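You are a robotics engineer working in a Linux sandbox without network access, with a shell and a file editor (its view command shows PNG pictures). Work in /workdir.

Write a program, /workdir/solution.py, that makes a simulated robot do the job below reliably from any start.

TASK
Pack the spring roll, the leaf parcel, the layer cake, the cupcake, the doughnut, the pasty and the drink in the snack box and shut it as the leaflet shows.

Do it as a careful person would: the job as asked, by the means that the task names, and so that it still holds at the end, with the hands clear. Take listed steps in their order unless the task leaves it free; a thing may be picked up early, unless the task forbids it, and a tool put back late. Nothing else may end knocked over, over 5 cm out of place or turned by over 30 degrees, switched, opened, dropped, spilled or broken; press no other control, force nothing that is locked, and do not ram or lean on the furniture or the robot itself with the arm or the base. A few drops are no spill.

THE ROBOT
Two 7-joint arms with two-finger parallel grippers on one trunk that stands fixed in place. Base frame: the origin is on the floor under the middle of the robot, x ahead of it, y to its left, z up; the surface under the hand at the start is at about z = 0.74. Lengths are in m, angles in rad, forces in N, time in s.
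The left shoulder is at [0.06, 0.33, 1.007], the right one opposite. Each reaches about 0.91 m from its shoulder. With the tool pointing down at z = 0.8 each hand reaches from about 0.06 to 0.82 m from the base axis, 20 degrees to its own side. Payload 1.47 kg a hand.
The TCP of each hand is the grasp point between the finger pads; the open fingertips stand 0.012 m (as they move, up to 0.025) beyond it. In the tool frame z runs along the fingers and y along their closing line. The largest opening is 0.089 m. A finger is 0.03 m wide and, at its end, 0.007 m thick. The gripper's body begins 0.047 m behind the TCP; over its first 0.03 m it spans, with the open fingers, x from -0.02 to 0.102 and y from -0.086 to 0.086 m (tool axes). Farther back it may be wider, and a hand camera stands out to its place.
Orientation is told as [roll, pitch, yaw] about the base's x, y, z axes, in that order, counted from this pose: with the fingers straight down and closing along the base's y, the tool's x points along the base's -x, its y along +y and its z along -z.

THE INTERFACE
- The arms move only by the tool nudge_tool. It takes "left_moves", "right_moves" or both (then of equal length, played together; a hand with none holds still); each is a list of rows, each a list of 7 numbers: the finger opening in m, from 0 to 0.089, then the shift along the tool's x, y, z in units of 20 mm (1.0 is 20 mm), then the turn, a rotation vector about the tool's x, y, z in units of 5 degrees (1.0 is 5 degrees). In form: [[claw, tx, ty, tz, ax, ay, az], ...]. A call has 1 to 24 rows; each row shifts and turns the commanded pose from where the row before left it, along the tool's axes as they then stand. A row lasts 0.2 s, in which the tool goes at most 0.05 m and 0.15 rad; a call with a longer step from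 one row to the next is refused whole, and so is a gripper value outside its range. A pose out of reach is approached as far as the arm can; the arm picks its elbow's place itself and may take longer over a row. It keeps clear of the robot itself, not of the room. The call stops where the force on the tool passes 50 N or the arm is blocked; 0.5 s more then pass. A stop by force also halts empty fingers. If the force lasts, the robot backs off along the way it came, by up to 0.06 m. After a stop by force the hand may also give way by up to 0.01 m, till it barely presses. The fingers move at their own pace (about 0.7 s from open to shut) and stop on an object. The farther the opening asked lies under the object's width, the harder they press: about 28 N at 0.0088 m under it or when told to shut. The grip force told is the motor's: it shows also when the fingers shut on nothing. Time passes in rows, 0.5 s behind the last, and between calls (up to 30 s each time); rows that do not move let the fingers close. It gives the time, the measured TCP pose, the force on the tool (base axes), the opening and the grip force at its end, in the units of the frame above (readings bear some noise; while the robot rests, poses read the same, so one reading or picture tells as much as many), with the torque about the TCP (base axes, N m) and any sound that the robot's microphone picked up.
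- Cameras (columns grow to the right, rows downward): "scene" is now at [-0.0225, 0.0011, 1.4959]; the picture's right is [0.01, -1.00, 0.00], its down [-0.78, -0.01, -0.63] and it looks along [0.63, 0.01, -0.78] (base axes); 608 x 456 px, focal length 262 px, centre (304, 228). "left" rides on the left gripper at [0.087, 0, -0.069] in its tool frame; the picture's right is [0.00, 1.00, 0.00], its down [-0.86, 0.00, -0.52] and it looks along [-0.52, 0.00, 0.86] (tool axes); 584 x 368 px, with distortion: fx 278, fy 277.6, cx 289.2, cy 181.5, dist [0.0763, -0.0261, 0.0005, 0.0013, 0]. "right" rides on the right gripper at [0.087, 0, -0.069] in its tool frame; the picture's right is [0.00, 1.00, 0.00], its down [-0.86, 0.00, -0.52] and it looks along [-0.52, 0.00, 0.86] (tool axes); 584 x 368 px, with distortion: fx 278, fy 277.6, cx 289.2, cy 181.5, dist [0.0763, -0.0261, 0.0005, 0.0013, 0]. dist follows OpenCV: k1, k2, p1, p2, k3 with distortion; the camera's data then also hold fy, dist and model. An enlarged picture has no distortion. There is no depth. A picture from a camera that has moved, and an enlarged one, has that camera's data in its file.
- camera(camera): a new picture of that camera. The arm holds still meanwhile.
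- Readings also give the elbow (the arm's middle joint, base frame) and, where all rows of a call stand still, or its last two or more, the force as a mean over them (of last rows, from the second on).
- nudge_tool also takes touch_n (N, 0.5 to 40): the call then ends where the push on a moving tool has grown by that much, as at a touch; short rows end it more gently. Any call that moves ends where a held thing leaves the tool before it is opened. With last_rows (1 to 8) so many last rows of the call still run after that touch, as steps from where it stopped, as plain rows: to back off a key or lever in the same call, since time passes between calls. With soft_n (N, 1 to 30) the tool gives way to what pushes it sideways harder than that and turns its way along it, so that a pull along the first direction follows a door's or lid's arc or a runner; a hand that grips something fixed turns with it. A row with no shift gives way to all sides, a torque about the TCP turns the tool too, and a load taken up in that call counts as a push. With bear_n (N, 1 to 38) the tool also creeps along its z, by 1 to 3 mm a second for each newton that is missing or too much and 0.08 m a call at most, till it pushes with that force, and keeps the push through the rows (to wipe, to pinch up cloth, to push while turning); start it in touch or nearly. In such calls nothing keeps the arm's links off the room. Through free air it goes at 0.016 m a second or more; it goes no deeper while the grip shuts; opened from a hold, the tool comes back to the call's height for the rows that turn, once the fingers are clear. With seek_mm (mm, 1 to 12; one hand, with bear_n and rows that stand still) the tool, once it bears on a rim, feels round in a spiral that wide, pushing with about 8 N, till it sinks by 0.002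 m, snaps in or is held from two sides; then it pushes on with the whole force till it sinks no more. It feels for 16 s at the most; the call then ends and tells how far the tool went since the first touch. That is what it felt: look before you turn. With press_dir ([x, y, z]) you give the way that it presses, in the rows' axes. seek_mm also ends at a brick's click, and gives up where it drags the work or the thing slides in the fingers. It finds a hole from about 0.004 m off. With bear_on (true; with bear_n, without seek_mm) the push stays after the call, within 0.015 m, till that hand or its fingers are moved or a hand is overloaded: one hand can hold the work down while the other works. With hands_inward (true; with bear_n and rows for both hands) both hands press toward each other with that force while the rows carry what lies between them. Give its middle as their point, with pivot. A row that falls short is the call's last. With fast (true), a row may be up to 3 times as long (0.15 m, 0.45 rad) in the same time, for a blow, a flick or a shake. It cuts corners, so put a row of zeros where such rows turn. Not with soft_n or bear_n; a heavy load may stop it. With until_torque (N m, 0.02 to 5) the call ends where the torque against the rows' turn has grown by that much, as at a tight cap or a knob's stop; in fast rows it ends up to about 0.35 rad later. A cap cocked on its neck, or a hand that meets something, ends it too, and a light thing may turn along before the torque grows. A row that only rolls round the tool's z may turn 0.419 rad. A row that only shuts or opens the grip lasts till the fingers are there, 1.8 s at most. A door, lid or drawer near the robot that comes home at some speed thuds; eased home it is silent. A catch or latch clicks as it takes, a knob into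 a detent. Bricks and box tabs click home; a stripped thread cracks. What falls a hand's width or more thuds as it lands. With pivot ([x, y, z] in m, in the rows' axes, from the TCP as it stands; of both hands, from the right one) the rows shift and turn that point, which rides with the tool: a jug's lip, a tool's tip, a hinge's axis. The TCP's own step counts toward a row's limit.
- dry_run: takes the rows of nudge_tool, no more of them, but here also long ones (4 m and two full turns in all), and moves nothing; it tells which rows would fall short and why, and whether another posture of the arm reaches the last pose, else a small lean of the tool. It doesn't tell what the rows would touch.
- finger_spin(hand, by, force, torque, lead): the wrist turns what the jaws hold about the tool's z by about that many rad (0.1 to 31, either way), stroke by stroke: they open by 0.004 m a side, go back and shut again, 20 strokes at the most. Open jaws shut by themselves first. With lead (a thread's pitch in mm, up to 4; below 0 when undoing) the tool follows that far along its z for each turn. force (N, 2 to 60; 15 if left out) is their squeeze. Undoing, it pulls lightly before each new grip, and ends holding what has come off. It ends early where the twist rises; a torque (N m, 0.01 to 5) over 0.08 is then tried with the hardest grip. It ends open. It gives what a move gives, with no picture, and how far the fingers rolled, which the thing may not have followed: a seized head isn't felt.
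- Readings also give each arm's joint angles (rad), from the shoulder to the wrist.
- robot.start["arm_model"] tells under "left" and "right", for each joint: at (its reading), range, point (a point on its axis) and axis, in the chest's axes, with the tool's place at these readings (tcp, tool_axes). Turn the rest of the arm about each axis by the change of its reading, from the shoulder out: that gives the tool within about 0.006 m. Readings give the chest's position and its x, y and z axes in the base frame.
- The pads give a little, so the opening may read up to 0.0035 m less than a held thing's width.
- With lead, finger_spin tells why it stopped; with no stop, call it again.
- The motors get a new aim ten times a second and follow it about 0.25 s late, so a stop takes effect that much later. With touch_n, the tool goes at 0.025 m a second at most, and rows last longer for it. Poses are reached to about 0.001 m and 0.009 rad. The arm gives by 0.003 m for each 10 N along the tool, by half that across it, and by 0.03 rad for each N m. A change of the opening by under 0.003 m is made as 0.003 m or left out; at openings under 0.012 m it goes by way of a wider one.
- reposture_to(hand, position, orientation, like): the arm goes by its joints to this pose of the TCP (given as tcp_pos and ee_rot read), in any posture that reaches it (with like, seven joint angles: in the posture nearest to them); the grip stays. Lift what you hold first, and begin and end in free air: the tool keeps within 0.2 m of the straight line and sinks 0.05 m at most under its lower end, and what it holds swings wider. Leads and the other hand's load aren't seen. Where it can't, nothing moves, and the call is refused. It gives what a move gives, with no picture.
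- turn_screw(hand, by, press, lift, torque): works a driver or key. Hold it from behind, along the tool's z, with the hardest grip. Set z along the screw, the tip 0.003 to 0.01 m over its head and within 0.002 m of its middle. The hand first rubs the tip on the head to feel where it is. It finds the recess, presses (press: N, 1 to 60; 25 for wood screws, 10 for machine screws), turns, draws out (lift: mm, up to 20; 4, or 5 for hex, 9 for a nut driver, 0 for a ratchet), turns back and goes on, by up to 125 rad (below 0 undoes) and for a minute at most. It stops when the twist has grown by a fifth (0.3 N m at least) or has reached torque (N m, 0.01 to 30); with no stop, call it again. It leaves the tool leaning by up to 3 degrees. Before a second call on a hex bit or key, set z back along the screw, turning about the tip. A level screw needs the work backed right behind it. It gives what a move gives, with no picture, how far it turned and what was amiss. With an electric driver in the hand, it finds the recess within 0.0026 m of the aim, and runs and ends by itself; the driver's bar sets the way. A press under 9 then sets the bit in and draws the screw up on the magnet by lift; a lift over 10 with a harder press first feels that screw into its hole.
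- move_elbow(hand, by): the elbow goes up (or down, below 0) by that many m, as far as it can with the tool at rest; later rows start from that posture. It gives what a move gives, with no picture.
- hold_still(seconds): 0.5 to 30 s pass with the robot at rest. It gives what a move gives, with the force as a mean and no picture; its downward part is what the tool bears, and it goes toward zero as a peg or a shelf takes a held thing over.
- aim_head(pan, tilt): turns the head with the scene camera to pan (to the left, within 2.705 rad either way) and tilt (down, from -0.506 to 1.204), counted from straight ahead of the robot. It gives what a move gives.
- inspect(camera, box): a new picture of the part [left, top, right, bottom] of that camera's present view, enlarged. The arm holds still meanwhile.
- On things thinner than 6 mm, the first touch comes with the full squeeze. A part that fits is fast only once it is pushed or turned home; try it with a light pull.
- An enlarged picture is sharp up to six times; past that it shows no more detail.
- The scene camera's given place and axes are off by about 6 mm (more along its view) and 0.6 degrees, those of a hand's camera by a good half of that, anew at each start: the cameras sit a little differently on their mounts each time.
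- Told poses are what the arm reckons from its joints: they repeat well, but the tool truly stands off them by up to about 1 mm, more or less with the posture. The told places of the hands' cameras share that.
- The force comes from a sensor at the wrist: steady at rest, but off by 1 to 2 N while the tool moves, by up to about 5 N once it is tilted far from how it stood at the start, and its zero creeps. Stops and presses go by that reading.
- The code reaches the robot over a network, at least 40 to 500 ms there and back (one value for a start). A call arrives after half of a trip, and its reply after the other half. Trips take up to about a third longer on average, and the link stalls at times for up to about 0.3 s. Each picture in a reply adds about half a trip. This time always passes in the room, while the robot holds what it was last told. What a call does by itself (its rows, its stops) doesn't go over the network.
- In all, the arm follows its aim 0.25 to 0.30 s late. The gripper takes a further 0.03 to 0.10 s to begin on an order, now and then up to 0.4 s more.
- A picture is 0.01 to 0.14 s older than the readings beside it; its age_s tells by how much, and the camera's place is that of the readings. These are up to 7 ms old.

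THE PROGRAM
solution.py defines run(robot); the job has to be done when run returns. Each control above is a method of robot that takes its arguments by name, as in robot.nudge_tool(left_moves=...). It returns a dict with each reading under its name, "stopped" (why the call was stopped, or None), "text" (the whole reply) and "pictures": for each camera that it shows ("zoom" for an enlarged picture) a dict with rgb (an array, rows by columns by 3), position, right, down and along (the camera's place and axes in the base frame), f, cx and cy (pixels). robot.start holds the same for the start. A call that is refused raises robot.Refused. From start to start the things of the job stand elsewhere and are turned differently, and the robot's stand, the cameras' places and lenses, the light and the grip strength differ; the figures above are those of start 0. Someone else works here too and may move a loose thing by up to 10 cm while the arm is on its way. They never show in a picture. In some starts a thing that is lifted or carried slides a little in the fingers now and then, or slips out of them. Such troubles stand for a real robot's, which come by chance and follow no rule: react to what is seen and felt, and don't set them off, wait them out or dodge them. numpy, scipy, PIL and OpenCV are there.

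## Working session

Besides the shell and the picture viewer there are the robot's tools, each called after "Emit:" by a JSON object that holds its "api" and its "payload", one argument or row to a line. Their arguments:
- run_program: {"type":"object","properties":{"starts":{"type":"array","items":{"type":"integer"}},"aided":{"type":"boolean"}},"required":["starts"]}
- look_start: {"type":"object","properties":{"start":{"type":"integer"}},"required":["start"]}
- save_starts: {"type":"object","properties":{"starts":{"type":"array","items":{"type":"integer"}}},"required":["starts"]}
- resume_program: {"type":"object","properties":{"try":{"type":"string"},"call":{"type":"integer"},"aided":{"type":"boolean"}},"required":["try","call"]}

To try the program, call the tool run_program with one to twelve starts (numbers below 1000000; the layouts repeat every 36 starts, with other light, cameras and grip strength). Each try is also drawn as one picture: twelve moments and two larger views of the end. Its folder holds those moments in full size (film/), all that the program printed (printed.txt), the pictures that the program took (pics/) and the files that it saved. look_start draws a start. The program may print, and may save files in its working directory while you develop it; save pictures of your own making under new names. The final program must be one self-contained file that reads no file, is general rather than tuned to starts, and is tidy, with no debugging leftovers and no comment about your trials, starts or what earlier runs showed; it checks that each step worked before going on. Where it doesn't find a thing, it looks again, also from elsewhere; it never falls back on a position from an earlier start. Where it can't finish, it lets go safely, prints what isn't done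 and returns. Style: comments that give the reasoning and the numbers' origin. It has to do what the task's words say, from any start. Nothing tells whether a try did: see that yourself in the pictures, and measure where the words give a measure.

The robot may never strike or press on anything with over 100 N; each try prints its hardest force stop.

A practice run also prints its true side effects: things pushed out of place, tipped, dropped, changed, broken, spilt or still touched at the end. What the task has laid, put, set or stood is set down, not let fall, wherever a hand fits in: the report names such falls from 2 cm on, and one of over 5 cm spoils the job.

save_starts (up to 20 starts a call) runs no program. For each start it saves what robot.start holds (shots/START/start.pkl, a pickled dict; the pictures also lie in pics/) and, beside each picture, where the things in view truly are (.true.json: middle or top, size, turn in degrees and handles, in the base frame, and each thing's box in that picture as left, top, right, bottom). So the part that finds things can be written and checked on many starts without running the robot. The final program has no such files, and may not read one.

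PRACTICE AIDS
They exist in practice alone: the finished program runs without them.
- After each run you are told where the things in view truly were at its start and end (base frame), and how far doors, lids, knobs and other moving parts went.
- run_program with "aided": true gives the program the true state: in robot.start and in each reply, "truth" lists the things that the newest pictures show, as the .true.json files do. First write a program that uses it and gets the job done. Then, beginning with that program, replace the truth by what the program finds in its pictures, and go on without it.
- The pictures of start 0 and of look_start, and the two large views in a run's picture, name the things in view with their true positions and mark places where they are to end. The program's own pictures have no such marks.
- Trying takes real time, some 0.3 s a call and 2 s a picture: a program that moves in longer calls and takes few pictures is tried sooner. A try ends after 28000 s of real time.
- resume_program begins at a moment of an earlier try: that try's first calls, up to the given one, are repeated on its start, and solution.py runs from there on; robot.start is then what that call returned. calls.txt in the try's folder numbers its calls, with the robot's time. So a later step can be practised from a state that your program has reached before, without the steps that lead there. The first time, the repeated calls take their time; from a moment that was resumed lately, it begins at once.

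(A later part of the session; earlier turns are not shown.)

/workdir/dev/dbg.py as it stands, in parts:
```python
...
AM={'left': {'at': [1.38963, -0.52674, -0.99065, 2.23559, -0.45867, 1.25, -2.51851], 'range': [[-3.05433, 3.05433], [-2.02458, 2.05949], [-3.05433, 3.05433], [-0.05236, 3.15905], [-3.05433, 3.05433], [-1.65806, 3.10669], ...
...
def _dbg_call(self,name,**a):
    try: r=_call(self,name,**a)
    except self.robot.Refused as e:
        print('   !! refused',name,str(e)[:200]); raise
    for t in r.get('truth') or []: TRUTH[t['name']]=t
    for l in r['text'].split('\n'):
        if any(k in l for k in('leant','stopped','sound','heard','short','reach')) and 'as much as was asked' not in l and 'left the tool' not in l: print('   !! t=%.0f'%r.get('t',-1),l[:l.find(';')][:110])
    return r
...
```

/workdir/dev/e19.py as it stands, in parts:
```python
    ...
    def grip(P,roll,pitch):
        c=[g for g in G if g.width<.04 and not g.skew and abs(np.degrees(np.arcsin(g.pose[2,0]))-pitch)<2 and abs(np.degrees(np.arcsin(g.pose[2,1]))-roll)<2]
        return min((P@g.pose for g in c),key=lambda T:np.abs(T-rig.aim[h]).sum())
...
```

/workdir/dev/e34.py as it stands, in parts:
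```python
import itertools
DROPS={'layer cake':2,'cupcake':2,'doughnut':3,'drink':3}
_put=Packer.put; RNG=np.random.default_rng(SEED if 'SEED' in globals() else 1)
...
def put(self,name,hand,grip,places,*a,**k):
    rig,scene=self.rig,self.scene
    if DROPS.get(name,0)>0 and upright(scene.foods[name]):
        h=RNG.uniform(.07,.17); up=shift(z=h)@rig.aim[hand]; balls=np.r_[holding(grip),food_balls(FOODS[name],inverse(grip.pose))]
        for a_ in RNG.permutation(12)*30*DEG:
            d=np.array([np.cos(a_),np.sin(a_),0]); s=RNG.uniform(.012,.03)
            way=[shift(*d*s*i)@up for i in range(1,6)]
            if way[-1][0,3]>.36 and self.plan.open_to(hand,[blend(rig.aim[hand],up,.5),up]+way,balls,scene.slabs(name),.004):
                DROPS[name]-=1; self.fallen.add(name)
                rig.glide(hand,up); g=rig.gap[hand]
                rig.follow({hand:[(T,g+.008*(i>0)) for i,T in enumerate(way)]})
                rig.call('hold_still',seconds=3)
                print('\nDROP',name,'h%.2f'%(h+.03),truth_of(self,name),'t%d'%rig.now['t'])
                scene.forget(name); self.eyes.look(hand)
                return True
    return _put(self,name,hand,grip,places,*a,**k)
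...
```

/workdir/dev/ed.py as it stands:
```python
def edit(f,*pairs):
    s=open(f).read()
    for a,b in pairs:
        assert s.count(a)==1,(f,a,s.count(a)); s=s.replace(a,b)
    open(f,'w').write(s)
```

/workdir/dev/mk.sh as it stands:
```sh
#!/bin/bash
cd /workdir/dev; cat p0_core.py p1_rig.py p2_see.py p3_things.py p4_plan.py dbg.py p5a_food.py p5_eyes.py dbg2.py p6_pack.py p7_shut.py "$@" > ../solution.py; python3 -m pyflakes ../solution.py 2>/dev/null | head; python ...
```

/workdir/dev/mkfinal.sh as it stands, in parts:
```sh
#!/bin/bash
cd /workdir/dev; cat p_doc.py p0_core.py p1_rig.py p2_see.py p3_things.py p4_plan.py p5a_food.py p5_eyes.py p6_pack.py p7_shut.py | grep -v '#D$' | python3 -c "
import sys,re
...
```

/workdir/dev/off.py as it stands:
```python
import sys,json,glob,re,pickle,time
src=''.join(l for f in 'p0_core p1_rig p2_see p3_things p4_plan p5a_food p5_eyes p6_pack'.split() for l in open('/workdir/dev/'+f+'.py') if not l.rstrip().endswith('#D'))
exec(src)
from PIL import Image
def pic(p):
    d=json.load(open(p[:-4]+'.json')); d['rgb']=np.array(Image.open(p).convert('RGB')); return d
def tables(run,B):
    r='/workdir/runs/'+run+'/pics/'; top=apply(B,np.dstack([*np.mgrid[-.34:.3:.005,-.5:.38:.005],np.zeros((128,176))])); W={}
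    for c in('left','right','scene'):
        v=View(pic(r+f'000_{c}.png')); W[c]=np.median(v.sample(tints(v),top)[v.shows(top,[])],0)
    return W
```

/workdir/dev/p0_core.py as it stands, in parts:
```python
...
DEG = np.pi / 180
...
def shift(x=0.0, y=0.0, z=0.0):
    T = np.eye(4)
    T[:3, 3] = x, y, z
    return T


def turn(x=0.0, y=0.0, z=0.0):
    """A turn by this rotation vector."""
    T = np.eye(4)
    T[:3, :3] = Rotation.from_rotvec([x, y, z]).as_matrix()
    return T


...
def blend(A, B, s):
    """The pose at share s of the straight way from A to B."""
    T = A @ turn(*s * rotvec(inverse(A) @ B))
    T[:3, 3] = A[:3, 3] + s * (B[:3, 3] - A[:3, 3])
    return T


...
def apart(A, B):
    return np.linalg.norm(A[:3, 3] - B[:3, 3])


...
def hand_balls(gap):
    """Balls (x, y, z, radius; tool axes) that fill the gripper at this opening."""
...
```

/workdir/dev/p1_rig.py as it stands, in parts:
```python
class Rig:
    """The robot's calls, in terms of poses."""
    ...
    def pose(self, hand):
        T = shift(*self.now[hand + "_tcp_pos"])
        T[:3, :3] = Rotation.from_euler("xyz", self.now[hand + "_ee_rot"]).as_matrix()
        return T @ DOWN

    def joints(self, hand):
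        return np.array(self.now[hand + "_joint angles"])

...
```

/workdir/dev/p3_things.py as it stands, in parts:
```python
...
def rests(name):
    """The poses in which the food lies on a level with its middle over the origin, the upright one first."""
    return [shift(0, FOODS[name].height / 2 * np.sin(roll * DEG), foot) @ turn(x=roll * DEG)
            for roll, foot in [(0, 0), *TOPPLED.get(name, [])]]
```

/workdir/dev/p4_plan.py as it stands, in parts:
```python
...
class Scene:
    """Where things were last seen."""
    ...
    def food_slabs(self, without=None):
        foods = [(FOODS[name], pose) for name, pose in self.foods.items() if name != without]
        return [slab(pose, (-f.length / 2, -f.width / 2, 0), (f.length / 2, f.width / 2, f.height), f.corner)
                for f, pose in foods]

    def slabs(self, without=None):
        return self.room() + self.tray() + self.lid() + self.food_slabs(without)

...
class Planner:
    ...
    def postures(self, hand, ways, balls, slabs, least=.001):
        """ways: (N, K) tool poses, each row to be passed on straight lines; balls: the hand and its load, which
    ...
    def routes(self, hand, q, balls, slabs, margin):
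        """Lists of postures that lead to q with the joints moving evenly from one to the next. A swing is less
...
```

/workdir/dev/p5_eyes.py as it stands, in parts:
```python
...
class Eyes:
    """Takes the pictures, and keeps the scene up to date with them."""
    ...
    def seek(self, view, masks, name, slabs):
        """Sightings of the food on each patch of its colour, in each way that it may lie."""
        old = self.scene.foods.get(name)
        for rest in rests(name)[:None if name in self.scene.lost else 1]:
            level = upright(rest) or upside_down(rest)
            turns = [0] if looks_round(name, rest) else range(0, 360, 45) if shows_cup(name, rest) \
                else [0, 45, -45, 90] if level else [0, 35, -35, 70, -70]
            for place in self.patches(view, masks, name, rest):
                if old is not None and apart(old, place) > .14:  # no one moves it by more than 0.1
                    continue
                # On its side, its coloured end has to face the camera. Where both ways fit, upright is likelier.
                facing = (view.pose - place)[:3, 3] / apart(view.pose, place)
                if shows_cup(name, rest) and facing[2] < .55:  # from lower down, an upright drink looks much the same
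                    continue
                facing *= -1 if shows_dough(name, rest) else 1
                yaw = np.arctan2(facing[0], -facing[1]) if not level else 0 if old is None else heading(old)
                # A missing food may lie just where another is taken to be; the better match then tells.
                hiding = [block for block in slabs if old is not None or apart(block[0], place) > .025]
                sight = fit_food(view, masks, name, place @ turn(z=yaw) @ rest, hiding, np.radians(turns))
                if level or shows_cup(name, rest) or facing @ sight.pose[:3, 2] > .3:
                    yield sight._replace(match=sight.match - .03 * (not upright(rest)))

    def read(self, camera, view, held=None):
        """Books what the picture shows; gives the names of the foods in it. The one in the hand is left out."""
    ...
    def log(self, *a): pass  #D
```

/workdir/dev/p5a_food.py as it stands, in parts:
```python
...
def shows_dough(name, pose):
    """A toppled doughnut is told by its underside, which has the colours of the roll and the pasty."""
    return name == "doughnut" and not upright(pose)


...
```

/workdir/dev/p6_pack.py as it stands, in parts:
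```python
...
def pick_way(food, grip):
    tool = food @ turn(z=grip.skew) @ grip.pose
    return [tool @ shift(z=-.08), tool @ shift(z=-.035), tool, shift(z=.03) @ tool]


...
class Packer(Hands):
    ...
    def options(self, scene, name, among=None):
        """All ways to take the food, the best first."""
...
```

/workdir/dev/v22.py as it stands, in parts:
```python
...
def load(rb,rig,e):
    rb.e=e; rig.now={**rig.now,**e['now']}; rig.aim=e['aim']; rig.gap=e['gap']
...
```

Emit:
{"api": "run_program", "payload": {
  "starts": [23,5],
  "aided": true
}}

```text
start 23: the program ran to its end; ended at 592 s after 388 calls; force stops 0; side effects: none; picture: runs/072_start23/film.png
truly, at the start (base frame, m): spring roll middle [0.545, -0.262, 0.753], turned -168.0 degrees; snack box inside top [0.609, -0.09, 0.742], turned -90.0 degrees; layer cake middle [0.445, -0.043, 0.752], turned -36.0 degrees; cupcake middle [0.618, 0.261, 0.759], turned 25.0 degrees; doughnut middle [0.636, 0.173, 0.751], turned 2.0 degrees; pasty middle [0.468, 0.166, 0.75], turned 70.0 degrees; drink middle [0.815, 0.105, 0.76], turned 123.0 degrees; snack box middle [0.605, -0.09, 0.741], turned -90.0 degrees; snack box left lid wing middle [0.678, 0.035, 0.886], turned to 0.0 degrees (shut 90.0, open 0.0); snack box tuck flap middle [0.679, -0.09, 0.988], turned to 0.0 degrees (shut 90.0, open 0.0); snack box left wall top middle [0.605, 0.014, 0.811], turned to 90.0 degrees (shut 90.0, open 0.0); snack box right wall top middle [0.605, -0.194, 0.811], turned to 90.0 degrees (shut 90.0, open 0.0); snack box left front ear middle [0.565, 0.014, 0.774], turned to 89.6 degrees (shut 90.0, open 0.0); snack box right lid wing middle [0.679, -0.214, 0.886], turned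 to 0.0 degrees (shut 90.0, open 0.0); snack box right front ear middle [0.565, -0.193, 0.774], turned to 89.6 degrees (shut 90.0, open 0.0); snack box front wall middle [0.532, -0.09, 0.776], turned to 90.0 degrees (shut 90.0, open 0.0)
truly, at the end (base frame, m): spring roll middle [0.545, -0.262, 0.753], turned -168.0 degrees; snack box inside top [0.609, -0.09, 0.742], turned -90.0 degrees; layer cake middle [0.571, -0.164, 0.754], turned -1.0 degrees; cupcake middle [0.648, -0.118, 0.761], turned -44.0 degrees; doughnut middle [0.647, -0.063, 0.753], turned -25.0 degrees; pasty middle [0.468, 0.166, 0.75], turned 70.0 degrees; drink middle [0.579, -0.116, 0.762], turned 45.0 degrees; snack box middle [0.605, -0.09, 0.741], turned -90.0 degrees; snack box lid middle [0.679, -0.09, 0.883], turned to 0.0 degrees (shut 90.0, open 0.0); snack box right wall top middle [0.605, -0.194, 0.811], turned to 89.9 degrees (shut 90.0, open 0.0); snack box front wall middle [0.532, -0.09, 0.776], turned to 90.0 degrees (shut 90.0, open 0.0); snack box right inner wall middle [0.605, -0.191, 0.776], turned to 89.9 degrees (shut 90.0, open 0.0); snack box right front ear middle [0.565, -0.193, 0.774], turned to 89.6 degrees (shut 90.0, open 0.0); snack box right lid wing middle [0.679, -0.214, 0.886], turned to -0.0 degrees (shut 90.0, open 0.0); snack box right outer wall middle [0.605, -0.196, 0.776], turned to 89.6 degrees (shut 90.0, open 0.0); snack box tuck flap middle [0.679, -0.09, 0.988], turned to -0.0 degrees (shut 90.0, open 0.0)
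truly, parts that move: snack box left lid wing turns from 90 (shut) to 0 (open) degrees: 0 at the start, 0 to 0 on the way, 0 at the end; snack box tuck flap turns from 90 (shut) to 0 (open) degrees: 0 at the start, 0 to 0 on the way, -0 at the end; snack box left wall top turns from 90 (shut) to 0 (open) degrees: 90 at the start, 89.9 to 90 on the way, 89.9 at the end; snack box right wall top turns from 90 (shut) to 0 (open) degrees: 90 at the start, 89.9 to 90 on the way, 89.9 at the end; snack box left front ear turns from 90 (shut) to 0 (open) degrees: 89.6 at the start, 89.6 to 89.6 on the way, 89.6 at the end; snack box right lid wing turns from 90 (shut) to 0 (open) degrees: 0 at the start, 0 to 0 on the way, -0 at the end; snack box right front ear turns from 90 (shut) to 0 (open) degrees: 89.6 at the start, 89.6 to 89.6 on the way, 89.6 at the end; snack box front wall turns from 90 (shut) to 0 (open) degrees: 90 at the start, 90 to 90 on the way, 90 at the end
leaflet [ 0.182 -0.387] 3.9 0.34
layer r 0.8 0.0 ok   !! t=60 heard: thu

DROP layer cake h0.17 [-0.118  0.022  0.012] tilt 0 t65
  found laye [-0.11   0.019  0.012] z1.0 in 3s
layer r 1.3 0.4 ok   !! t=97 heard: thu

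DROP layer cake h0.15 [-0.129 -0.046  0.012] tilt 0 t102
layer r 1.0 0.2 ok   gap 28.0 w 28.1 6.3 0.8
 s p t150
cupca l 0.7 0.0 ok   !! t=179 heard: thu

DROP cupcake h0.19 [0.012 0.385 0.019] tilt 0 t184
   no route
cupca l 6.0 0.8 aside
   gap 43.0 w 43.5 8.1 2.3
   !! t=217 heard: thu

DROP cupcake h0.17 [-0.009  0.342  0.019] tilt 0 t222
cupca l 0.6 0.0 ok s p t277
dough l 0.9 0.0 ok   !! t=307 heard: thu

DROP doughnut h0.11 [0.043 0.359 0.011] tilt 0 t312
dough l 1.0 0.0 ok   !! t=339 heard: thu

DROP doughnut h0.12 [0.061 0.353 0.011] tilt 0 t343
dough l 0.9 0.0 ok   !! t=368 heard: thu

DROP doughnut h0.18 [0.062 0.309 0.011] tilt 0 t373
dough l 0.9 0.0 ok s p t425
drink l 2.1 0.4 aside
   !! t=456 heard: thu

DROP drink h0.13 [0.246 0.229 0.02 ] tilt 0 t461
drink l 2.3 0.6 aside
   !! t=485 heard: thu

DROP drink h0.14 [0.239 0.211 0.02 ] tilt 0 t489
drink l 2.3 0.6 aside
   !! t=513 heard: thu

DROP drink h0.14 [0.23  0.194 0.02 ] tilt 0 t518
drink l 2.3 0.6 aside
drink l 0.5 0.0 ok s t592

start 5: the program ran to its end; ended at 541 s after 355 calls; force stops 0; side effects: none; picture: runs/072_start5/film.png
truly, at the start (base frame, m): spring roll middle [0.308, -0.084, 0.753], turned -122.0 degrees; snack box inside top [0.559, 0.01, 0.742], turned -90.0 degrees; leaf parcel middle [0.649, -0.147, 0.752], turned 27.0 degrees; layer cake middle [0.53, -0.191, 0.752], turned -103.0 degrees; cupcake middle [0.561, 0.36, 0.759], turned 19.0 degrees; doughnut middle [0.437, 0.213, 0.751], turned 57.0 degrees; drink middle [0.807, 0.262, 0.76], turned 5.0 degrees; snack box middle [0.555, 0.01, 0.741], turned -90.0 degrees; snack box left lid wing middle [0.628, 0.135, 0.886], turned to 0.0 degrees (shut 90.0, open 0.0); snack box left wall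 top middle [0.555, 0.114, 0.811], turned to 90.0 degrees (shut 90.0, open 0.0); snack box right lid wing middle [0.629, -0.114, 0.886], turned to 0.0 degrees (shut 90.0, open 0.0); snack box tuck flap middle [0.629, 0.01, 0.988], turned to 0.0 degrees (shut 90.0, open 0.0); snack box left front ear middle [0.515, 0.114, 0.774], turned to 89.6 degrees (shut 90.0, open 0.0); snack box right wall top middle [0.555, -0.094, 0.811], turned to 90.0 degrees (shut 90.0, open 0.0); snack box left outer wall middle [0.555, 0.116, 0.776], turned to 89.6 degrees (shut 90.0, open 0.0); snack box left inner wall middle [0.555, 0.111, 0.776], turned to 90.0 degrees (shut 90.0, open 0.0)
truly, at the end (base frame, m): spring roll middle [0.308, -0.084, 0.753], turned -122.0 degrees; snack box inside top [0.559, 0.01, 0.742], turned -90.0 degrees; leaf parcel middle [0.649, -0.147, 0.752], turned 27.0 degrees; layer cake middle [0.521, -0.064, 0.754], turned 0.0 degrees; cupcake middle [0.599, -0.018, 0.761], turned -75.0 degrees; doughnut middle [0.597, 0.036, 0.753], turned -16.0 degrees; drink middle [0.528, -0.016, 0.762], turned -66.0 degrees; snack box middle [0.555, 0.01, 0.741], turned -90.0 degrees; snack box lid middle [0.629, 0.01, 0.883], turned to 0.0 degrees (shut 90.0, open 0.0); snack box right wall top middle [0.555, -0.094, 0.811], turned to 89.9 degrees (shut 90.0, open 0.0); snack box front wall middle [0.482, 0.01, 0.776], turned to 90.0 degrees (shut 90.0, open 0.0); snack box right front ear middle [0.515, -0.093, 0.774], turned to 89.6 degrees (shut 90.0, open 0.0); snack box right inner wall middle [0.555, -0.091, 0.776], turned to 89.9 degrees (shut 90.0, open 0.0); snack box right outer wall middle [0.555, -0.096, 0.776], turned to 89.6 degrees (shut 90.0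, open 0.0); snack box right lid wing middle [0.629, -0.114, 0.886], turned to 0.0 degrees (shut 90.0, open 0.0); snack box tuck flap middle [0.629, 0.01, 0.988], turned to -0.0 degrees (shut 90.0, open 0.0)
truly, parts that move: snack box left lid wing turns from 90 (shut) to 0 (open) degrees: 0 at the start, 0 to 0 on the way, -0 at the end; snack box left wall top turns from 90 (shut) to 0 (open) degrees: 90 at the start, 89.9 to 90 on the way, 89.9 at the end; snack box right lid wing turns from 90 (shut) to 0 (open) degrees: 0 at the start, 0 to 0 on the way, 0 at the end; snack box tuck flap turns from 90 (shut) to 0 (open) degrees: 0 at the start, 0 to 0 on the way, -0 at the end; snack box left front ear turns from 90 (shut) to 0 (open) degrees: 89.6 at the start, 89.6 to 89.6 on the way, 89.6 at the end; snack box right wall top turns from 90 (shut) to 0 (open) degrees: 90 at the start, 89.9 to 90 on the way, 89.9 at the end; snack box left outer wall turns from 90 (shut) to 0 (open) degrees: 89.6 at the start, 89.6 to 89.6 on the way, 89.6 at the end; snack box left inner wall turns from 90 (shut) to 0 (open) degrees: 90 at the start, 89.9 to 90 on the way, 89.9 at the end
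leaflet [ 0.157 -0.375] -1.0 0.35
layer r 0.8 0.0 ok   !! t=46 heard: thu

DROP layer cake h0.16 [-0.068 -0.2    0.012] tilt 0 t51
layer r 0.8 0.0 ok   !! t=77 heard: thu

DROP layer cake h0.16 [-0.179 -0.171  0.012] tilt 180 t82
layer r 0.8 0.0 ok s TILT 180 p box+[1. 4.] TILT 180 t132
cupca l 0.7 0.0 ok   !! t=161 heard: thu

DROP cupcake h0.16 [0.018 0.376 0.019] tilt 0 t166
cupca l 1.7 0.2 ok   !! t=192 heard: thu

DROP cupcake h0.19 [0.036 0.338 0.019] tilt 0 t197
cupca l 0.7 0.0 ok s p t248
dough l 0.9 0.0 ok   !! t=277 heard: thu

DROP doughnut h0.16 [-0.089  0.231  0.011] tilt 0 t282
dough l 0.9 0.0 ok   !! t=309 heard: thu

DROP doughnut h0.19 [-0.102  0.208  0.011] tilt 0 t314
dough l 0.9 0.0 ok   !! t=341 heard: thu

DROP doughnut h0.16 [-0.128  0.225  0.011] tilt 0 t345
dough l 1.0 0.0 ok s p t399
drink l 0.6 0.2 ok   !! t=433 heard: thu

DROP drink h0.10 [0.229 0.269 0.02 ] tilt 0 t438
drink l 0.6 0.2 ok   !! t=465 heard: thu

DROP drink h0.12 [0.236 0.287 0.02 ] tilt 0 t469
drink l 0.6 0.2 ok   !! t=495 heard: thu

DROP drink h0.13 [0.212 0.326 0.02 ] tilt 0 t500
drink l 0.6 0.2 ok s t540
```

```bash
cd /workdir/dev; python3 - <<'E'
from ed import edit
edit('e34.py',("DROPS={'layer cake':2,'cupcake':2,'doughnut':3,'drink':3}","DROPS={'drink':2,'cupcake':1,'doughnut':2,'layer cake':1}"),
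("            way=[shift(*d*s*i)@up for i in range(1,6)]\n","""            b=RNG.uniform(0,6.28); up=shift(z=h)@rig.aim[hand]; up[:3,:3]=(turn(*RNG.uniform(40,60)*DEG*np.array([np.cos(b),np.sin(b),0]))@up)[:3,:3]
            way=[shift(*d*s*i)@up for i in range(1,6)]
"""),("[blend(rig.aim[hand],up,.5),up]","[blend(rig.aim[hand],up,x) for x in (.25,.5,.75,1)]"),("RNG.permutation(12)*30*DEG","RNG.permutation(36)*10*DEG"))
E
sed -i "s/'stopped','sound','heard','short'/'stopped','short'/" dbg.py; ./mk.sh e34.py
```

```text
(no output)
```

Emit:
{"api": "run_program", "payload": {
  "starts": [23,5],
  "aided": true
}}

```text
start 23: the program ran to its end; ended at 1332 s after 830 calls; force stops 0; side effects: snack water was dropped, not set down; picture: runs/073_start23/film.png
truly, at the start (base frame, m): spring roll middle [0.545, -0.262, 0.753], turned -168.0 degrees; snack box inside top [0.609, -0.09, 0.742], turned -90.0 degrees; layer cake middle [0.445, -0.043, 0.752], turned -36.0 degrees; cupcake middle [0.618, 0.261, 0.759], turned 25.0 degrees; doughnut middle [0.636, 0.173, 0.751], turned 2.0 degrees; pasty middle [0.468, 0.166, 0.75], turned 70.0 degrees; drink middle [0.815, 0.105, 0.76], turned 123.0 degrees; snack box middle [0.605, -0.09, 0.741], turned -90.0 degrees; snack box left lid wing middle [0.678, 0.035, 0.886], turned to 0.0 degrees (shut 90.0, open 0.0); snack box tuck flap middle [0.679, -0.09, 0.988], turned to 0.0 degrees (shut 90.0, open 0.0); snack box left wall top middle [0.605, 0.014, 0.811], turned to 90.0 degrees (shut 90.0, open 0.0); snack box right wall top middle [0.605, -0.194, 0.811], turned to 90.0 degrees (shut 90.0, open 0.0); snack box left front ear middle [0.565, 0.014, 0.774], turned to 89.6 degrees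 (shut 90.0, open 0.0); snack box right lid wing middle [0.679, -0.214, 0.886], turned to 0.0 degrees (shut 90.0, open 0.0); snack box right front ear middle [0.565, -0.193, 0.774], turned to 89.6 degrees (shut 90.0, open 0.0); snack box front wall middle [0.532, -0.09, 0.776], turned to 90.0 degrees (shut 90.0, open 0.0)
truly, at the end (base frame, m): spring roll middle [0.545, -0.262, 0.753], turned -168.0 degrees; snack box inside top [0.447, 0.01, 0.742], turned -42.0 degrees; layer cake middle [0.519, -0.127, 0.768], turned 83.0 degrees; cupcake middle [0.487, 0.033, 0.761], turned 160.0 degrees; doughnut middle [0.778, 0.309, 0.766], turned -24.0 degrees; drink middle [0.875, 0.265, 0.76], turned 124.0 degrees; snack box middle [0.444, 0.007, 0.741], turned -42.0 degrees; snack box right lid wing middle [0.585, -0.024, 0.886], turned to -0.0 degrees (shut 90.0, open 0.0); snack box right wall top middle [0.521, -0.063, 0.811], turned to 89.8 degrees (shut 90.0, open 0.0); snack box right outer wall middle [0.523, -0.065, 0.776], turned to 89.6 degrees (shut 90.0, open 0.0); snack box right inner wall middle [0.519, -0.061, 0.777], turned to 89.7 degrees (shut 90.0, open 0.0); snack box right front ear middle [0.494, -0.093, 0.775], turned to 89.6 degrees (shut 90.0, open 0.0); snack box lid middle [0.493, 0.06, 0.883], turned to 1.3 degrees (shut 90.0, open 0.0); snack box tuck flap middle [0.492, 0.059, 0.988], turned to -0.7 degrees (shut 90.0, open 0.0); snack box front wall middle [0.395, -0.048, 0.776], turned to 89.8 degrees (shut 90.0, open 0.0); snack box back wall middle [0.494, 0.061, 0.776], turned to 89.9 degrees (shut 90.0, open 0.0)
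truly, parts that move: snack box left lid wing turns from 90 (shut) to 0 (open) degrees: 0 at the start, -0.2 to 0 on the way, -0.2 at the end; snack box tuck flap turns from 90 (shut) to 0 (open) degrees: 0 at the start, -0.7 to 0.1 on the way, -0.7 at the end; snack box left wall top turns from 90 (shut) to 0 (open) degrees: 90 at the start, 89.7 to 90 on the way, 89.7 at the end; snack box right wall top turns from 90 (shut) to 0 (open) degrees: 90 at the start, 89.7 to 90 on the way, 89.8 at the end; snack box left front ear turns from 90 (shut) to 0 (open) degrees: 89.6 at the start, 89.6 to 89.6 on the way, 89.6 at the end; snack box right lid wing turns from 90 (shut) to 0 (open) degrees: 0 at the start, 0 to 0 on the way, -0 at the end; snack box right front ear turns from 90 (shut) to 0 (open) degrees: 89.6 at the start, 89.6 to 89.6 on the way, 89.6 at the end; snack box front wall turns from 90 (shut) to 0 (open) degrees: 90 at the start, 88 to 90.3 on the way, 89.8 at the end
 0.25   0.027] z0.0 in 0s
dough l 6.0 0.8 aside
   gap 47.6 w 50.5 6.4 6.4
   on lifting None
  found doug [-0.144  0.241  0.027] z0.0 in 3s
dough l 6.5 3.7 aside
   blocked at stage 1
  found doug [-0.145  0.248  0.027] z0.0 in 0s
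dough r 7.2 3.2 aside
   moved at stage 0 False 0.0
  found doug [-0.143  0.241  0.027] z0.0 in 4s
dough l 8.5 3.2 aside
   moved at stage 0 False 0.0
  found doug [-0.143  0.241  0.027] z0.0 in 3s
dough l 8.5 3.2 aside
   gap 45.5 w 45.1 2.0 1.4
   on lifting None
   displaced layer cake
dough r 1.0 0.0 ok   displaced doughnut
   moved at stage 0 False 8.592
  found doug [-0.148  0.232  0.027] z0.0 in 3s
dough r 9.3 3.7 aside
   moved at stage 0 False 0.0
  found doug [-0.148  0.232  0.027] z0.0 in 4s
dough r 9.2 3.7 aside
   gap 46.7 w 47.3 0.9 0.8
   on lifting None
  found doug [-0.151  0.224  0.027] z0.0 in 4s
dough l 6.5 3.7 aside
   moved at stage 2 False 0.0
  found doug [-0.153  0.232  0.027] z0.0 in 0s
   !! refused reposture_to it found no way there; nothing moved
   !! refused reposture_to it found no way there; nothing moved
   !! refused reposture_to it found no way there; nothing moved
   !! refused reposture_to it found no way there; nothing moved
   !! refused reposture_to it found no way there; nothing moved
   !! refused reposture_to it found no way there; nothing moved
dough r 8.6 5.3 aside
  found doug [-0.153  0.232  0.027] z0.0 in 0s
dough r 8.6 5.3 aside
STUCK the doughnut didn't get into the box [0.173 0.399 0.026] tilt 73
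layer r 0.8 0.0 ok
DROP layer cake h0.18 [-0.078  0.01   0.028] tilt 90 t903
layer r 5.1 2.3 aside
   moved at stage 0 False 0.0
  found laye [-0.078  0.016  0.012] z1.0 in 22s
layer r 4.0 1.3 aside
   moved at stage 0 False 0.0
  found laye [-0.081  0.012  0.012] z1.0 in 21s
layer r 4.3 1.3 aside
   sag 0.0 over 0.023
   sag 0.0 over 0.018
   sag 0.0 over 0.018
   sag 0.0 over 0.014
layer r 0.8 0.0 ok   moved at stage 0 False 0.0
  found laye [-0.187 -0.019  0.012] z1.0 in 28s
layer l 1.8 0.2 ok   moved at stage 2 False 0.0
  found laye [-0.187 -0.019  0.012] z1.0 in 30s
layer l 1.8 0.2 ok   moved at stage 2 False 0.0
  found laye [-0.187 -0.017  0.012] z1.0 in 32s
layer l 1.7 0.2 ok   moved at stage 0 False 0.0
  found laye [-0.187 -0.017  0.012] z1.0 in 29s
layer l 2.0 0.0 ok   sag 0.0 over 0.018
   sag 0.0 over 0.007
   confirm {'layer cake'}
 s true+[ -12. -126.] box+[-110.  115.] TILT 90 p true+[ -12. -126.] box+[-110.  115.] TILT 90 p true+[ -14. -125.] box+[-110.  115.] TILT 90

start 5: the program ran to its end; ended at 1323 s after 677 calls; force stops 0; side effects: snack doughnut on the floor; snack water was dropped, not set down; snack doughnut was dropped, not set down; picture: runs/073_start5/film.png
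truly, at the start (base frame, m): spring roll middle [0.308, -0.084, 0.753], turned -122.0 degrees; snack box inside top [0.559, 0.01, 0.742], turned -90.0 degrees; leaf parcel middle [0.649, -0.147, 0.752], turned 27.0 degrees; layer cake middle [0.53, -0.191, 0.752], turned -103.0 degrees; cupcake middle [0.561, 0.36, 0.759], turned 19.0 degrees; doughnut middle [0.437, 0.213, 0.751], turned 57.0 degrees; drink middle [0.807, 0.262, 0.76], turned 5.0 degrees; snack box middle [0.555, 0.01, 0.741], turned -90.0 degrees; snack box left lid wing middle [0.628, 0.135, 0.886], turned to 0.0 degrees (shut 90.0, open 0.0); snack box left wall top middle [0.555, 0.114, 0.811], turned to 90.0 degrees (shut 90.0, open 0.0); snack box right lid wing middle [0.629, -0.114, 0.886], turned to 0.0 degrees (shut 90.0, open 0.0); snack box tuck flap middle [0.629, 0.01, 0.988], turned to 0.0 degrees (shut 90.0, open 0.0); snack box left front ear middle [0.515, 0.114, 0.774], turned to 89.6 degrees (shut 90.0, open 0.0); snack box right wall top middle [0.555, -0.094, 0.811], turned to 90.0 degrees (shut 90.0, open 0.0); snack box left outer wall middle [0.555, 0.116, 0.776], turned to 89.6 degrees (shut 90.0, open 0.0); snack box left inner wall middle [0.555, 0.111, 0.776], turned to 90.0 degrees (shut 90.0, open 0.0)
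truly, at the end (base frame, m): spring roll middle [0.303, -0.085, 0.753], turned -142.0 degrees; snack box inside top [0.56, 0.089, 0.742], turned -90.0 degrees; leaf parcel middle [0.649, -0.147, 0.752], turned 27.0 degrees; layer cake middle [0.523, 0.014, 0.754], turned -179.0 degrees; cupcake middle [0.61, 0.388, 0.763], turned 131.0 degrees; doughnut middle [0.378, 0.403, 0.011], turned 161.0 degrees; drink middle [0.832, 0.322, 0.763], turned 9.0 degrees; snack box middle [0.556, 0.089, 0.741], turned -90.0 degrees; snack box right wall top middle [0.556, -0.015, 0.811], turned to 90.0 degrees (shut 90.0, open 0.0); snack box front wall middle [0.482, 0.089, 0.776], turned to 90.0 degrees (shut 90.0, open 0.0); snack box lid middle [0.629, 0.088, 0.883], turned to 0.0 degrees (shut 90.0, open 0.0); snack box right inner wall middle [0.556, -0.012, 0.776], turned to 90.0 degrees (shut 90.0, open 0.0); snack box right outer wall middle [0.556, -0.017, 0.776], turned to 89.6 degrees (shut 90.0, open 0.0); snack box right back ear middle [0.596, -0.015, 0.774], turned to 89.6 degrees (shut 90.0, open 0.0); snack box right lid wing middle [0.629, -0.036, 0.886], turned to 0.0 degrees (shut 90.0, open 0.0); snack box back wall middle [0.629, 0.088, 0.776], turned to 90.0 degrees (shut 90.0, open 0.0)
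truly, parts that move: snack box left lid wing turns from 90 (shut) to 0 (open) degrees: 0 at the start, 0 to 0 on the way, 0 at the end; snack box left wall top turns from 90 (shut) to 0 (open) degrees: 90 at the start, 90 to 90.2 on the way, 90.2 at the end; snack box right lid wing turns from 90 (shut) to 0 (open) degrees: 0 at the start, 0 to 0 on the way, 0 at the end; snack box tuck flap turns from 90 (shut) to 0 (open) degrees: 0 at the start, 0 to 0 on the way, 0 at the end; snack box left front ear turns from 90 (shut) to 0 (open) degrees: 89.6 at the start, 89.6 to 89.6 on the way, 89.6 at the end; snack box right wall top turns from 90 (shut) to 0 (open) degrees: 90 at the start, 90 to 90 on the way, 90 at the end; snack box left outer wall turns from 90 (shut) to 0 (open) degrees: 89.6 at the start, 89.6 to 89.7 on the way, 89.7 at the end; snack box left inner wall turns from 90 (shut) to 0 (open) degrees: 90 at the start, 90 to 90.2 on the way, 90.2 at the end
leaflet [ 0.158 -0.375] -1.0 0.37
drink l 0.6 0.2 ok
DROP drink h0.16 [0.274 0.315 0.023] tilt 79 t52
  found drin [0.27  0.312 0.024] z0.2 in 55s
   no route
  found drin [0.27  0.312 0.024] z0.2 in 0s
   no route
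  found drin [0.27  0.312 0.024] z0.2 in 0s
   no route
  found drin [0.27  0.312 0.024] z0.2 in 0s
   no route
  found drin [0.27  0.312 0.024] z0.2 in 0s
   no route
  found drin [0.27  0.312 0.024] z0.2 in 0s
   no route
  found drin [0.27  0.312 0.024] z0.2 in 0s
   no route
  found drin [0.27  0.312 0.024] z0.2 in 0s
   no route
  found drin [0.27  0.312 0.024] z0.2 in 0s
   no route
  found drin [0.27  0.312 0.024] z0.2 in 0s
   no route
  found drin [0.27  0.312 0.024] z0.2 in 0s
   no route
STUCK the drink didn't get into the box [0.274 0.315 0.023] tilt 79
  found drin [0.27  0.312 0.024] z0.2 in 0s
   no route
  found drin [0.27  0.312 0.024] z0.2 in 0s
   no route
  found drin [0.27  0.312 0.024] z0.2 in 0s
   no route
  found drin [0.27  0.312 0.024] z0.2 in 0s
   no route
  found drin [0.27  0.312 0.024] z0.2 in 0s
   no route
  found drin [0.27  0.312 0.024] z0.2 in 0s
   no route
  found drin [0.27  0.312 0.024] z0.2 in 0s
   no route
  found drin [0.27  0.312 0.024] z0.2 in 0s
   no route
  found drin [0.27  0.312 0.024] z0.2 in 0s
   no route
  found drin [0.27  0.312 0.024] z0.2 in 0s
   no route
  found drin [0.27  0.312 0.024] z0.2 in 0s
   no route
  found drin [0.27  0.312 0.024] z0.2 in 0s
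   no route
STUCK the drink didn't get into the box [0.274 0.315 0.023] tilt 79
cupca l 0.7 0.0 ok
DROP cupcake h0.15 [0.052 0.379 0.023] tilt 76 t154
STUCK the cupcake can't be found [0.052 0.379 0.023] tilt 76
dough l 0.9 0.0 ok
DROP doughnut h0.16 [-0.372  0.142  0.01 ] tilt 168 t370
  found doug [-0.238 -0.087  0.01 ] z-1.0 in 125s
dough l 8.6 4.8 aside
   moved at stage 0 False 0.0
  found doug [-0.238 -0.087  0.01 ] z-1.0 in 129s
dough l 8.6 4.8 aside
  found doug [-0.238 -0.087  0.01 ] z-1.0 in 124s
dough l 8.6 4.8 aside
  found doug [-0.239 -0.087  0.01 ] z-1.0 in 131s
dough r 8.8 4.8 aside
STUCK the doughnut can't be found [-0.18   0.392 -0.729] tilt 180
layer r 0.8 0.0 ok
DROP layer cake h0.16 [-0.074 -0.143  0.012] tilt 0 t1245
layer cake room [0.   0.08] []
layer r 0.8 0.0 ok s box+[0. 3.] p t1322
```

```bash
cd /workdir; head -c 5000 runs/073_start23/printed.txt | grep -v "^   no route" | uniq -c | head -90
```

```text
      1 leaflet [ 0.183 -0.387] 3.9 0.35
      1 drink l 2.1 0.4 aside
      1 
      1 DROP drink h0.17 [0.203 0.239 0.02 ] tilt 0 t66
      1   found drin [0.207 0.239 0.02 ] z1.0 in 6s
      1 drink l 2.1 0.4 aside
      1 
      1 DROP drink h0.16 [0.27  0.355 0.02 ] tilt 180 t103
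     10   found drin [0.268 0.353 0.02 ] z-1.0 in 0s
      1 STUCK the drink didn't get into the box [0.27  0.355 0.02 ] tilt 180
     12   found drin [0.268 0.353 0.02 ] z-1.0 in 0s
      1 STUCK the drink didn't get into the box [0.27  0.355 0.02 ] tilt 180
      1 cupca l 0.7 0.0 ok
      1 DROP cupcake h0.13 [-0.062  0.351  0.023] tilt 76 t147
      1   found cupc [-0.06   0.349  0.023] z0.3 in 0s
      1 cupca l 2.4 0.5 aside
      1    sag 0.006 over -0.005
      1 cupca l 0.8 0.0 ok s p t240
      1 dough l 0.9 0.0 ok
      1 DROP doughnut h0.16 [0.144 0.354 0.011] tilt 0 t276
      1 dough l 0.9 0.0 ok
      1 DROP doughnut h0.12 [0.173 0.399 0.026] tilt 73 t311
      1   found doug [-0.142  0.249  0.027] z0.0 in 3s
      1 dough l 6.5 3.7 aside
      1    blocked at stage 1
      1   found doug [-0.144  0.256  0.027] z0.0 in 0s
      1 dough l 5.1 0.8 aside
      1    moved at stage 0 False 0.0
      1   found doug [-0.142  0.249  0.027] z0.0 in 3s
      1 dough l 6.5 3.7 aside
      1    blocked at stage 1
      1   found doug [-0.144  0.256  0.027] z0.0 in 0s
      1 dough l 6.8 4.2 aside
      1    moved at stage 0 False 0.0
      1   found doug [-0.131  0.253  0.027] z0.0 in 0s
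      1 dough l 5.9 0.8 aside
      1    moved at stage 0 True 0.035
      1   found doug [-0.145  0.257  0.027] z0.0 in 0s
      1 dough r 6.8 3.2 aside
      1    moved at stage 0 False 0.0
      1   found doug [-0.142  0.249  0.027] z0.0 in 4s
      1 dough r 9.0 3.7 aside
      1    moved at stage 0 False 0.0
      1   found doug [-0.142  0.249  0.027] z0.0 in 5s
      1 dough r 9.2 3.7 aside
      1    on lifting None
      1   found doug [-0.144  0.242  0.027] z0.0 in 5s
      1 dough r 9.3 3.7 aside
      1    moved at stage 0 False 0.0
      1   found doug [-0.144  0.241  0.027] z0.0 in 5s
      1 dough l 6.5 3.7 aside
      1    blocked at stage 1
      1 STUCK the doughnut didn't get into the box None
      1   found doug [-0.146  0.248  0.027] z0.0 in 0s
      1 dough r 6.7 3.7 aside
      1    moved at stage 2 False 0.0
      1   found doug [-0.147  0.25   0.027] z0.0 in 0s
      1 dough l 6.0 0.8 aside
      1    gap 47.6 w 50.5 6.4 6.4
      1    on lifting None
      1   found doug [-0.144  0.241  0.027] z0.0 in 3s
      1 dough l 6.5 3.7 aside
      1    blocked at stage 1
      1   found doug [-0.145  0.248  0.027] z0.0 in 0s
      1 dough r 7.2 3.2 aside
      1    moved at stage 0 False 0.0
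      1   found doug [-0.143  0.241  0.027] z0.0 in 4s
      1 dough l 8.5 3.2 aside
      1    moved at stage 0 False 0.0
      1   found doug [-0.143  0.241  0.027] z0.0 in 3s
      1 dough l 8.5 3.2 aside
      1    gap 45.5 w 45.1 2.0 1.4
      1    on lifting None
      1    displaced layer cake
      1 dough r 1.0 0.0 ok   displaced doughnut
      1    moved at stage 0 False 8.592
      1   found doug [-0.148  0.232  0.027] z0.0 in 3s
      1 dough r 9.3 3.7 aside
      1    moved at stage 0 False 0.0
      1   found doug [-0.148  0.232  0.027] z0.0 in 4s
      1 dough r 9.2 3.7 aside
      1    gap 46.7 w 47.3 0.9 0.8
      1    on lifting None
      1   found doug [-0.151  0.224  0.027] z0.0 in 4s
      1 dough l 6.5 3.7 aside
      1    moved at stage 2 False 0.0
      1   found doug [-0.153  0.232  0.027] z0.0 in 0s
      6    !! refused reposture_to it found no way there; nothing moved
      1 dough r 8.6 5.3 aside
      1   found doug [-0.153  0.232  0.027] z0.0 in 0s
```

View /workdir/runs/073_start23/film.png

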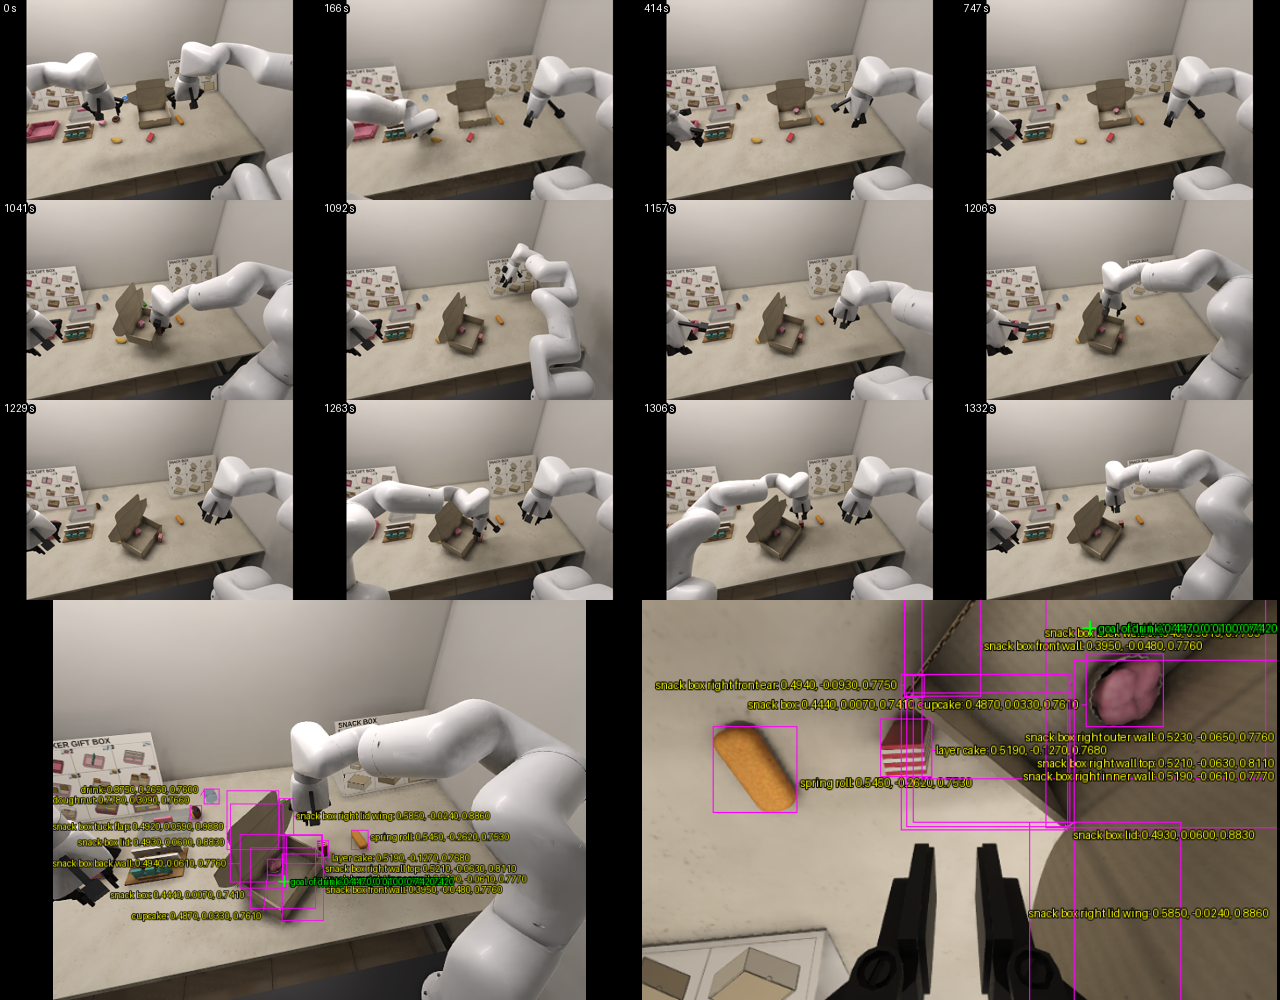

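```bash
cd /workdir/dev; python3 - <<'E'
import pickle,glob,numpy as np
F=('drink','cupcake','doughnut','layer cake','pasty','spring roll','leaf parcel')
for f in sorted(glob.glob('/workdir/runs/0[3-6]*/log.pkl')):
    L=pickle.load(open(f,'rb'))
    for i,e in enumerate(L):
        if e['tag'].startswith('sag put'):
            n=[x for x in F if x in e['tag']][0]
            nxt=next((x for x in L[i+1:] if n in x['seen']),None)
            if not nxt: continue
            held=n in e['seen'] and e['truth'][n]['foot_top_z'][0]>.755
            if not held:
                p=next((x for x in L[:i][::-1] if x['tag'].startswith('pick')),None)
                t=nxt['truth'][n]; B=e['scene']['box']
                uv=lambda c:(np.linalg.inv(B)@np.r_[c,1])[:2].round(2)
                print(f.split('/')[3],n,'from',p and n in p['truth'] and uv(p['truth'][n]['centre']),'to',uv(t['centre']),'tilt',t['tilt'],'t',int(e['now']['t']))
E
sed -n '/def righting_grips/,/^Option/p' p6_pack.py; grep -n "DROP" ../runs/073_start*/printed.txt; grep -n "" ../runs/073_start5/calls.txt | sed -n '20,60p' | cut -d: -f2 | tr '\n' ';'
```

```text
044_start52 spring roll from [ 0.22 -0.21] to [-0.05  0.06] tilt 180 t 150
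052_start54 layer cake from [ 0.01 -0.17] to [-0.09 -0.19] tilt 180 t 195
054_start68 layer cake from [-0.18 -0.06] to [-0.13  0.01] tilt 0 t 319
059_start72 spring roll from [ 0.29 -0.13] to [-0.16  0.08] tilt 180 t 112
059_start77 cupcake from [0.08 0.31] to [-0.01 -0.03] tilt 0 t 296
068_start84 pasty from [-0.07  0.2 ] to [-0.09  0.13] tilt 0 t 556
068_start85 drink from [0.2  0.33] to [-0.04  0.14] tilt 0 t 445
069_start81 pasty from [-0.03  0.17] to [-0.03  0.02] tilt 0 t 420
069_start88 cupcake from [0.31 0.03] to [0.16 0.08] tilt 0 t 348
069_start88 doughnut from [0.41 0.08] to [0.37 0.07] tilt 0 t 493
def righting_grips(food, pose):
    """Ways to hold a toppled food, by the ends of the line that it has rolled about. pitch counts from the food's own
    top: up to 52 degrees the hand can then set it upright, and from farther round at least on its side."""
    yaws = range(0, 360, 30) if upside_down(pose) else [90]
    for yaw, pitch, about in product(yaws, (32, 42, 52, 70, 90, 135), (180, 0)):
        T = shift(z=(food.tips + food.height) / 2) @ turn(z=yaw * DEG) @ turn(y=pitch * DEG) @ turn(z=about * DEG) @ DOWN
        cost = .5 + abs(pitch - 42) / 40 + 2 * (pitch > 52) + .5 * (about == 0)  # else the camera looks from low down
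        gap = min(food.length + .022, .089)
        yield Grip(T @ shift(z=.005 - tip_depth(food.length)), yaw * DEG, food.length, 0, gap, cost)


Option = namedtuple("Option", "cost hand grip straight")  # straight: it can go into the box as it is held
../runs/073_start23/printed.txt:4:DROP drink h0.17 [0.203 0.239 0.02 ] tilt 0 t66
../runs/073_start23/printed.txt:8:DROP drink h0.16 [0.27  0.355 0.02 ] tilt 180 t103
../runs/073_start23/printed.txt:56:DROP cupcake h0.13 [-0.062  0.351  0.023] tilt 76 t147
../runs/073_start23/printed.txt:62:DROP doughnut h0.16 [0.144 0.354 0.011] tilt 0 t276
../runs/073_start23/printed.txt:64:DROP doughnut h0.12 [0.173 0.399 0.026] tilt 73 t311
../runs/073_start23/printed.txt:141:DROP layer cake h0.18 [-0.078  0.01   0.028] tilt 90 t903
../runs/073_start5/printed.txt:3:DROP drink h0.16 [0.274 0.315 0.023] tilt 79 t52
../runs/073_start5/printed.txt:53:DROP cupcake h0.15 [0.052 0.379 0.023] tilt 76 t154
../runs/073_start5/printed.txt:56:DROP doughnut h0.16 [-0.372  0.142  0.01 ] tilt 168 t370
../runs/073_start5/printed.txt:68:DROP layer cake h0.16 [-0.074 -0.143  0.012] tilt 0 t1245
20 37.2 s nudge_tool;21 38.4 s hold_still;22 39.5 s hold_still;23 40.7 s hold_still;24 42.2 s nudge_tool;25 42.3 s camera;26 45.3 s nudge_tool;27 47.2 s nudge_tool;28 50.9 s hold_still;29 52.5 s hold_still;30 52.7 s camera;31 53.0 s camera;32 54.9 s reposture_to;33 57.2 s reposture_to;34 57.4 s camera;35 64.9 s reposture_to;36 65.1 s camera;37 68.9 s reposture_to;38 74.1 s reposture_to;39 74.3 s camera;40 78.3 s reposture_to;41 82.3 s reposture_to;42 82.5 s camera;43 85.7 s reposture_to;44 87.6 s reposture_to;45 87.7 s camera;46 90.0 s reposture_to;47 92.0 s reposture_to;48 92.2 s camera;49 94.7 s reposture_to;50 94.9 s camera;51 97.2 s reposture_to;52 99.4 s reposture_to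;53 99.7 s camera;54 102.7 s reposture_to;55 105.5 s reposture_to;56 105.7 s camera;57 108.4 s reposture_to;58 108.5 s camera;59 115.2 s hold_still;60 115.4 s camera;
```

```bash
cd /workdir/dev; python3 - <<'E'
from ed import edit
edit('p5_eyes.py',('''                # A missing food may lie just where another is taken to be; the better match then tells.
                hiding = [block for block in slabs if old is not None or apart(block[0], place) > .025]
''','''                # A missing food may lie just where another is taken to be; the better match then tells. Not so
                # for dough, which would be found on every roll and pasty.
                doubted = old is None and not shows_dough(name, rest)
                hiding = [block for block in slabs if not doubted or apart(block[0], place) > .025]
'''))
E
cat > t29.py <<'E'
from off import *
exec(open('dbg.py').read().split('\n')[2])
class R:
    Refused=Exception
def setup(run,t):
    L=[e for e in pickle.load(open(f'/workdir/runs/{run}/log.pkl','rb')) if e['now']['t']<=t]; e=L[-1]
    r=R(); r.start=dict(e['now'],arm_model=AM); rig=Rig(r); S=e['scene']
    E=Eyes.__new__(Eyes); E.rig=rig; E.scene=sc=Scene(S['box']); sc.bench=S['bench']; sc.leaflet=S['leaflet']; sc.foods=dict(S['foods'])
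    return Packer(rig,E)
def lying(P,name,u,v,h,k=1): P.scene.foods[name]=P.scene.bench@shift(u,v)@turn(z=h*DEG)@rests(name)[k]
def show(P,name,n=8,route=True):
    t=time.time(); O=P.options(P.scene,name); print(len(O),'options %.1fs'%(time.time()-t))
    for o in O[:n]:
        way=np.array([pick_way(P.scene.foods[name],o.grip)]); b=hand_balls(o.grip.gap); sl=P.scene.slabs(name)
        q,c=P.plan.postures(o.hand,way,b,sl,P.least); T=way[0,2]
        r=[len(list(islice(P.plan.routes(o.hand,q[0],b,sl+P.scene.food_slabs(),m),1))) for m in(.04,.025)] if route else ''
        print(o.hand,'%.1f %.1f'%(o.cost,o.grip.cost),'z',T[:3,2].round(2),'x',T[:3,0].round(2),q[0].round(1),r)
if __name__=='__main__':
    P=setup('073_start5',140); print(P.rig.now['t'],P.scene.foods.get('drink'),P.rig.joints('left'),P.rig.joints('right'),P.rig.pose('right')[:3,3]); show(P,'drink')
E
time python3 t29.py
```

```text
Traceback (most recent call last):
  File "/workdir/dev/t29.py", line 19, in <module>
    P=setup('073_start5',140); print(P.rig.now['t'],P.scene.foods.get('drink'),P.rig.joints('left'),P.rig.joints('right'),P.rig.pose('right')[:3,3]); show(P,'drink')
  File "/workdir/dev/t29.py", line 7, in setup
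    r=R(); r.start=dict(e['now'],arm_model=AM); rig=Rig(r); S=e['scene']
                                           ^^
NameError: name 'AM' is not defined

real	0m0.782s
user	0m0.687s
sys	0m0.129s
```

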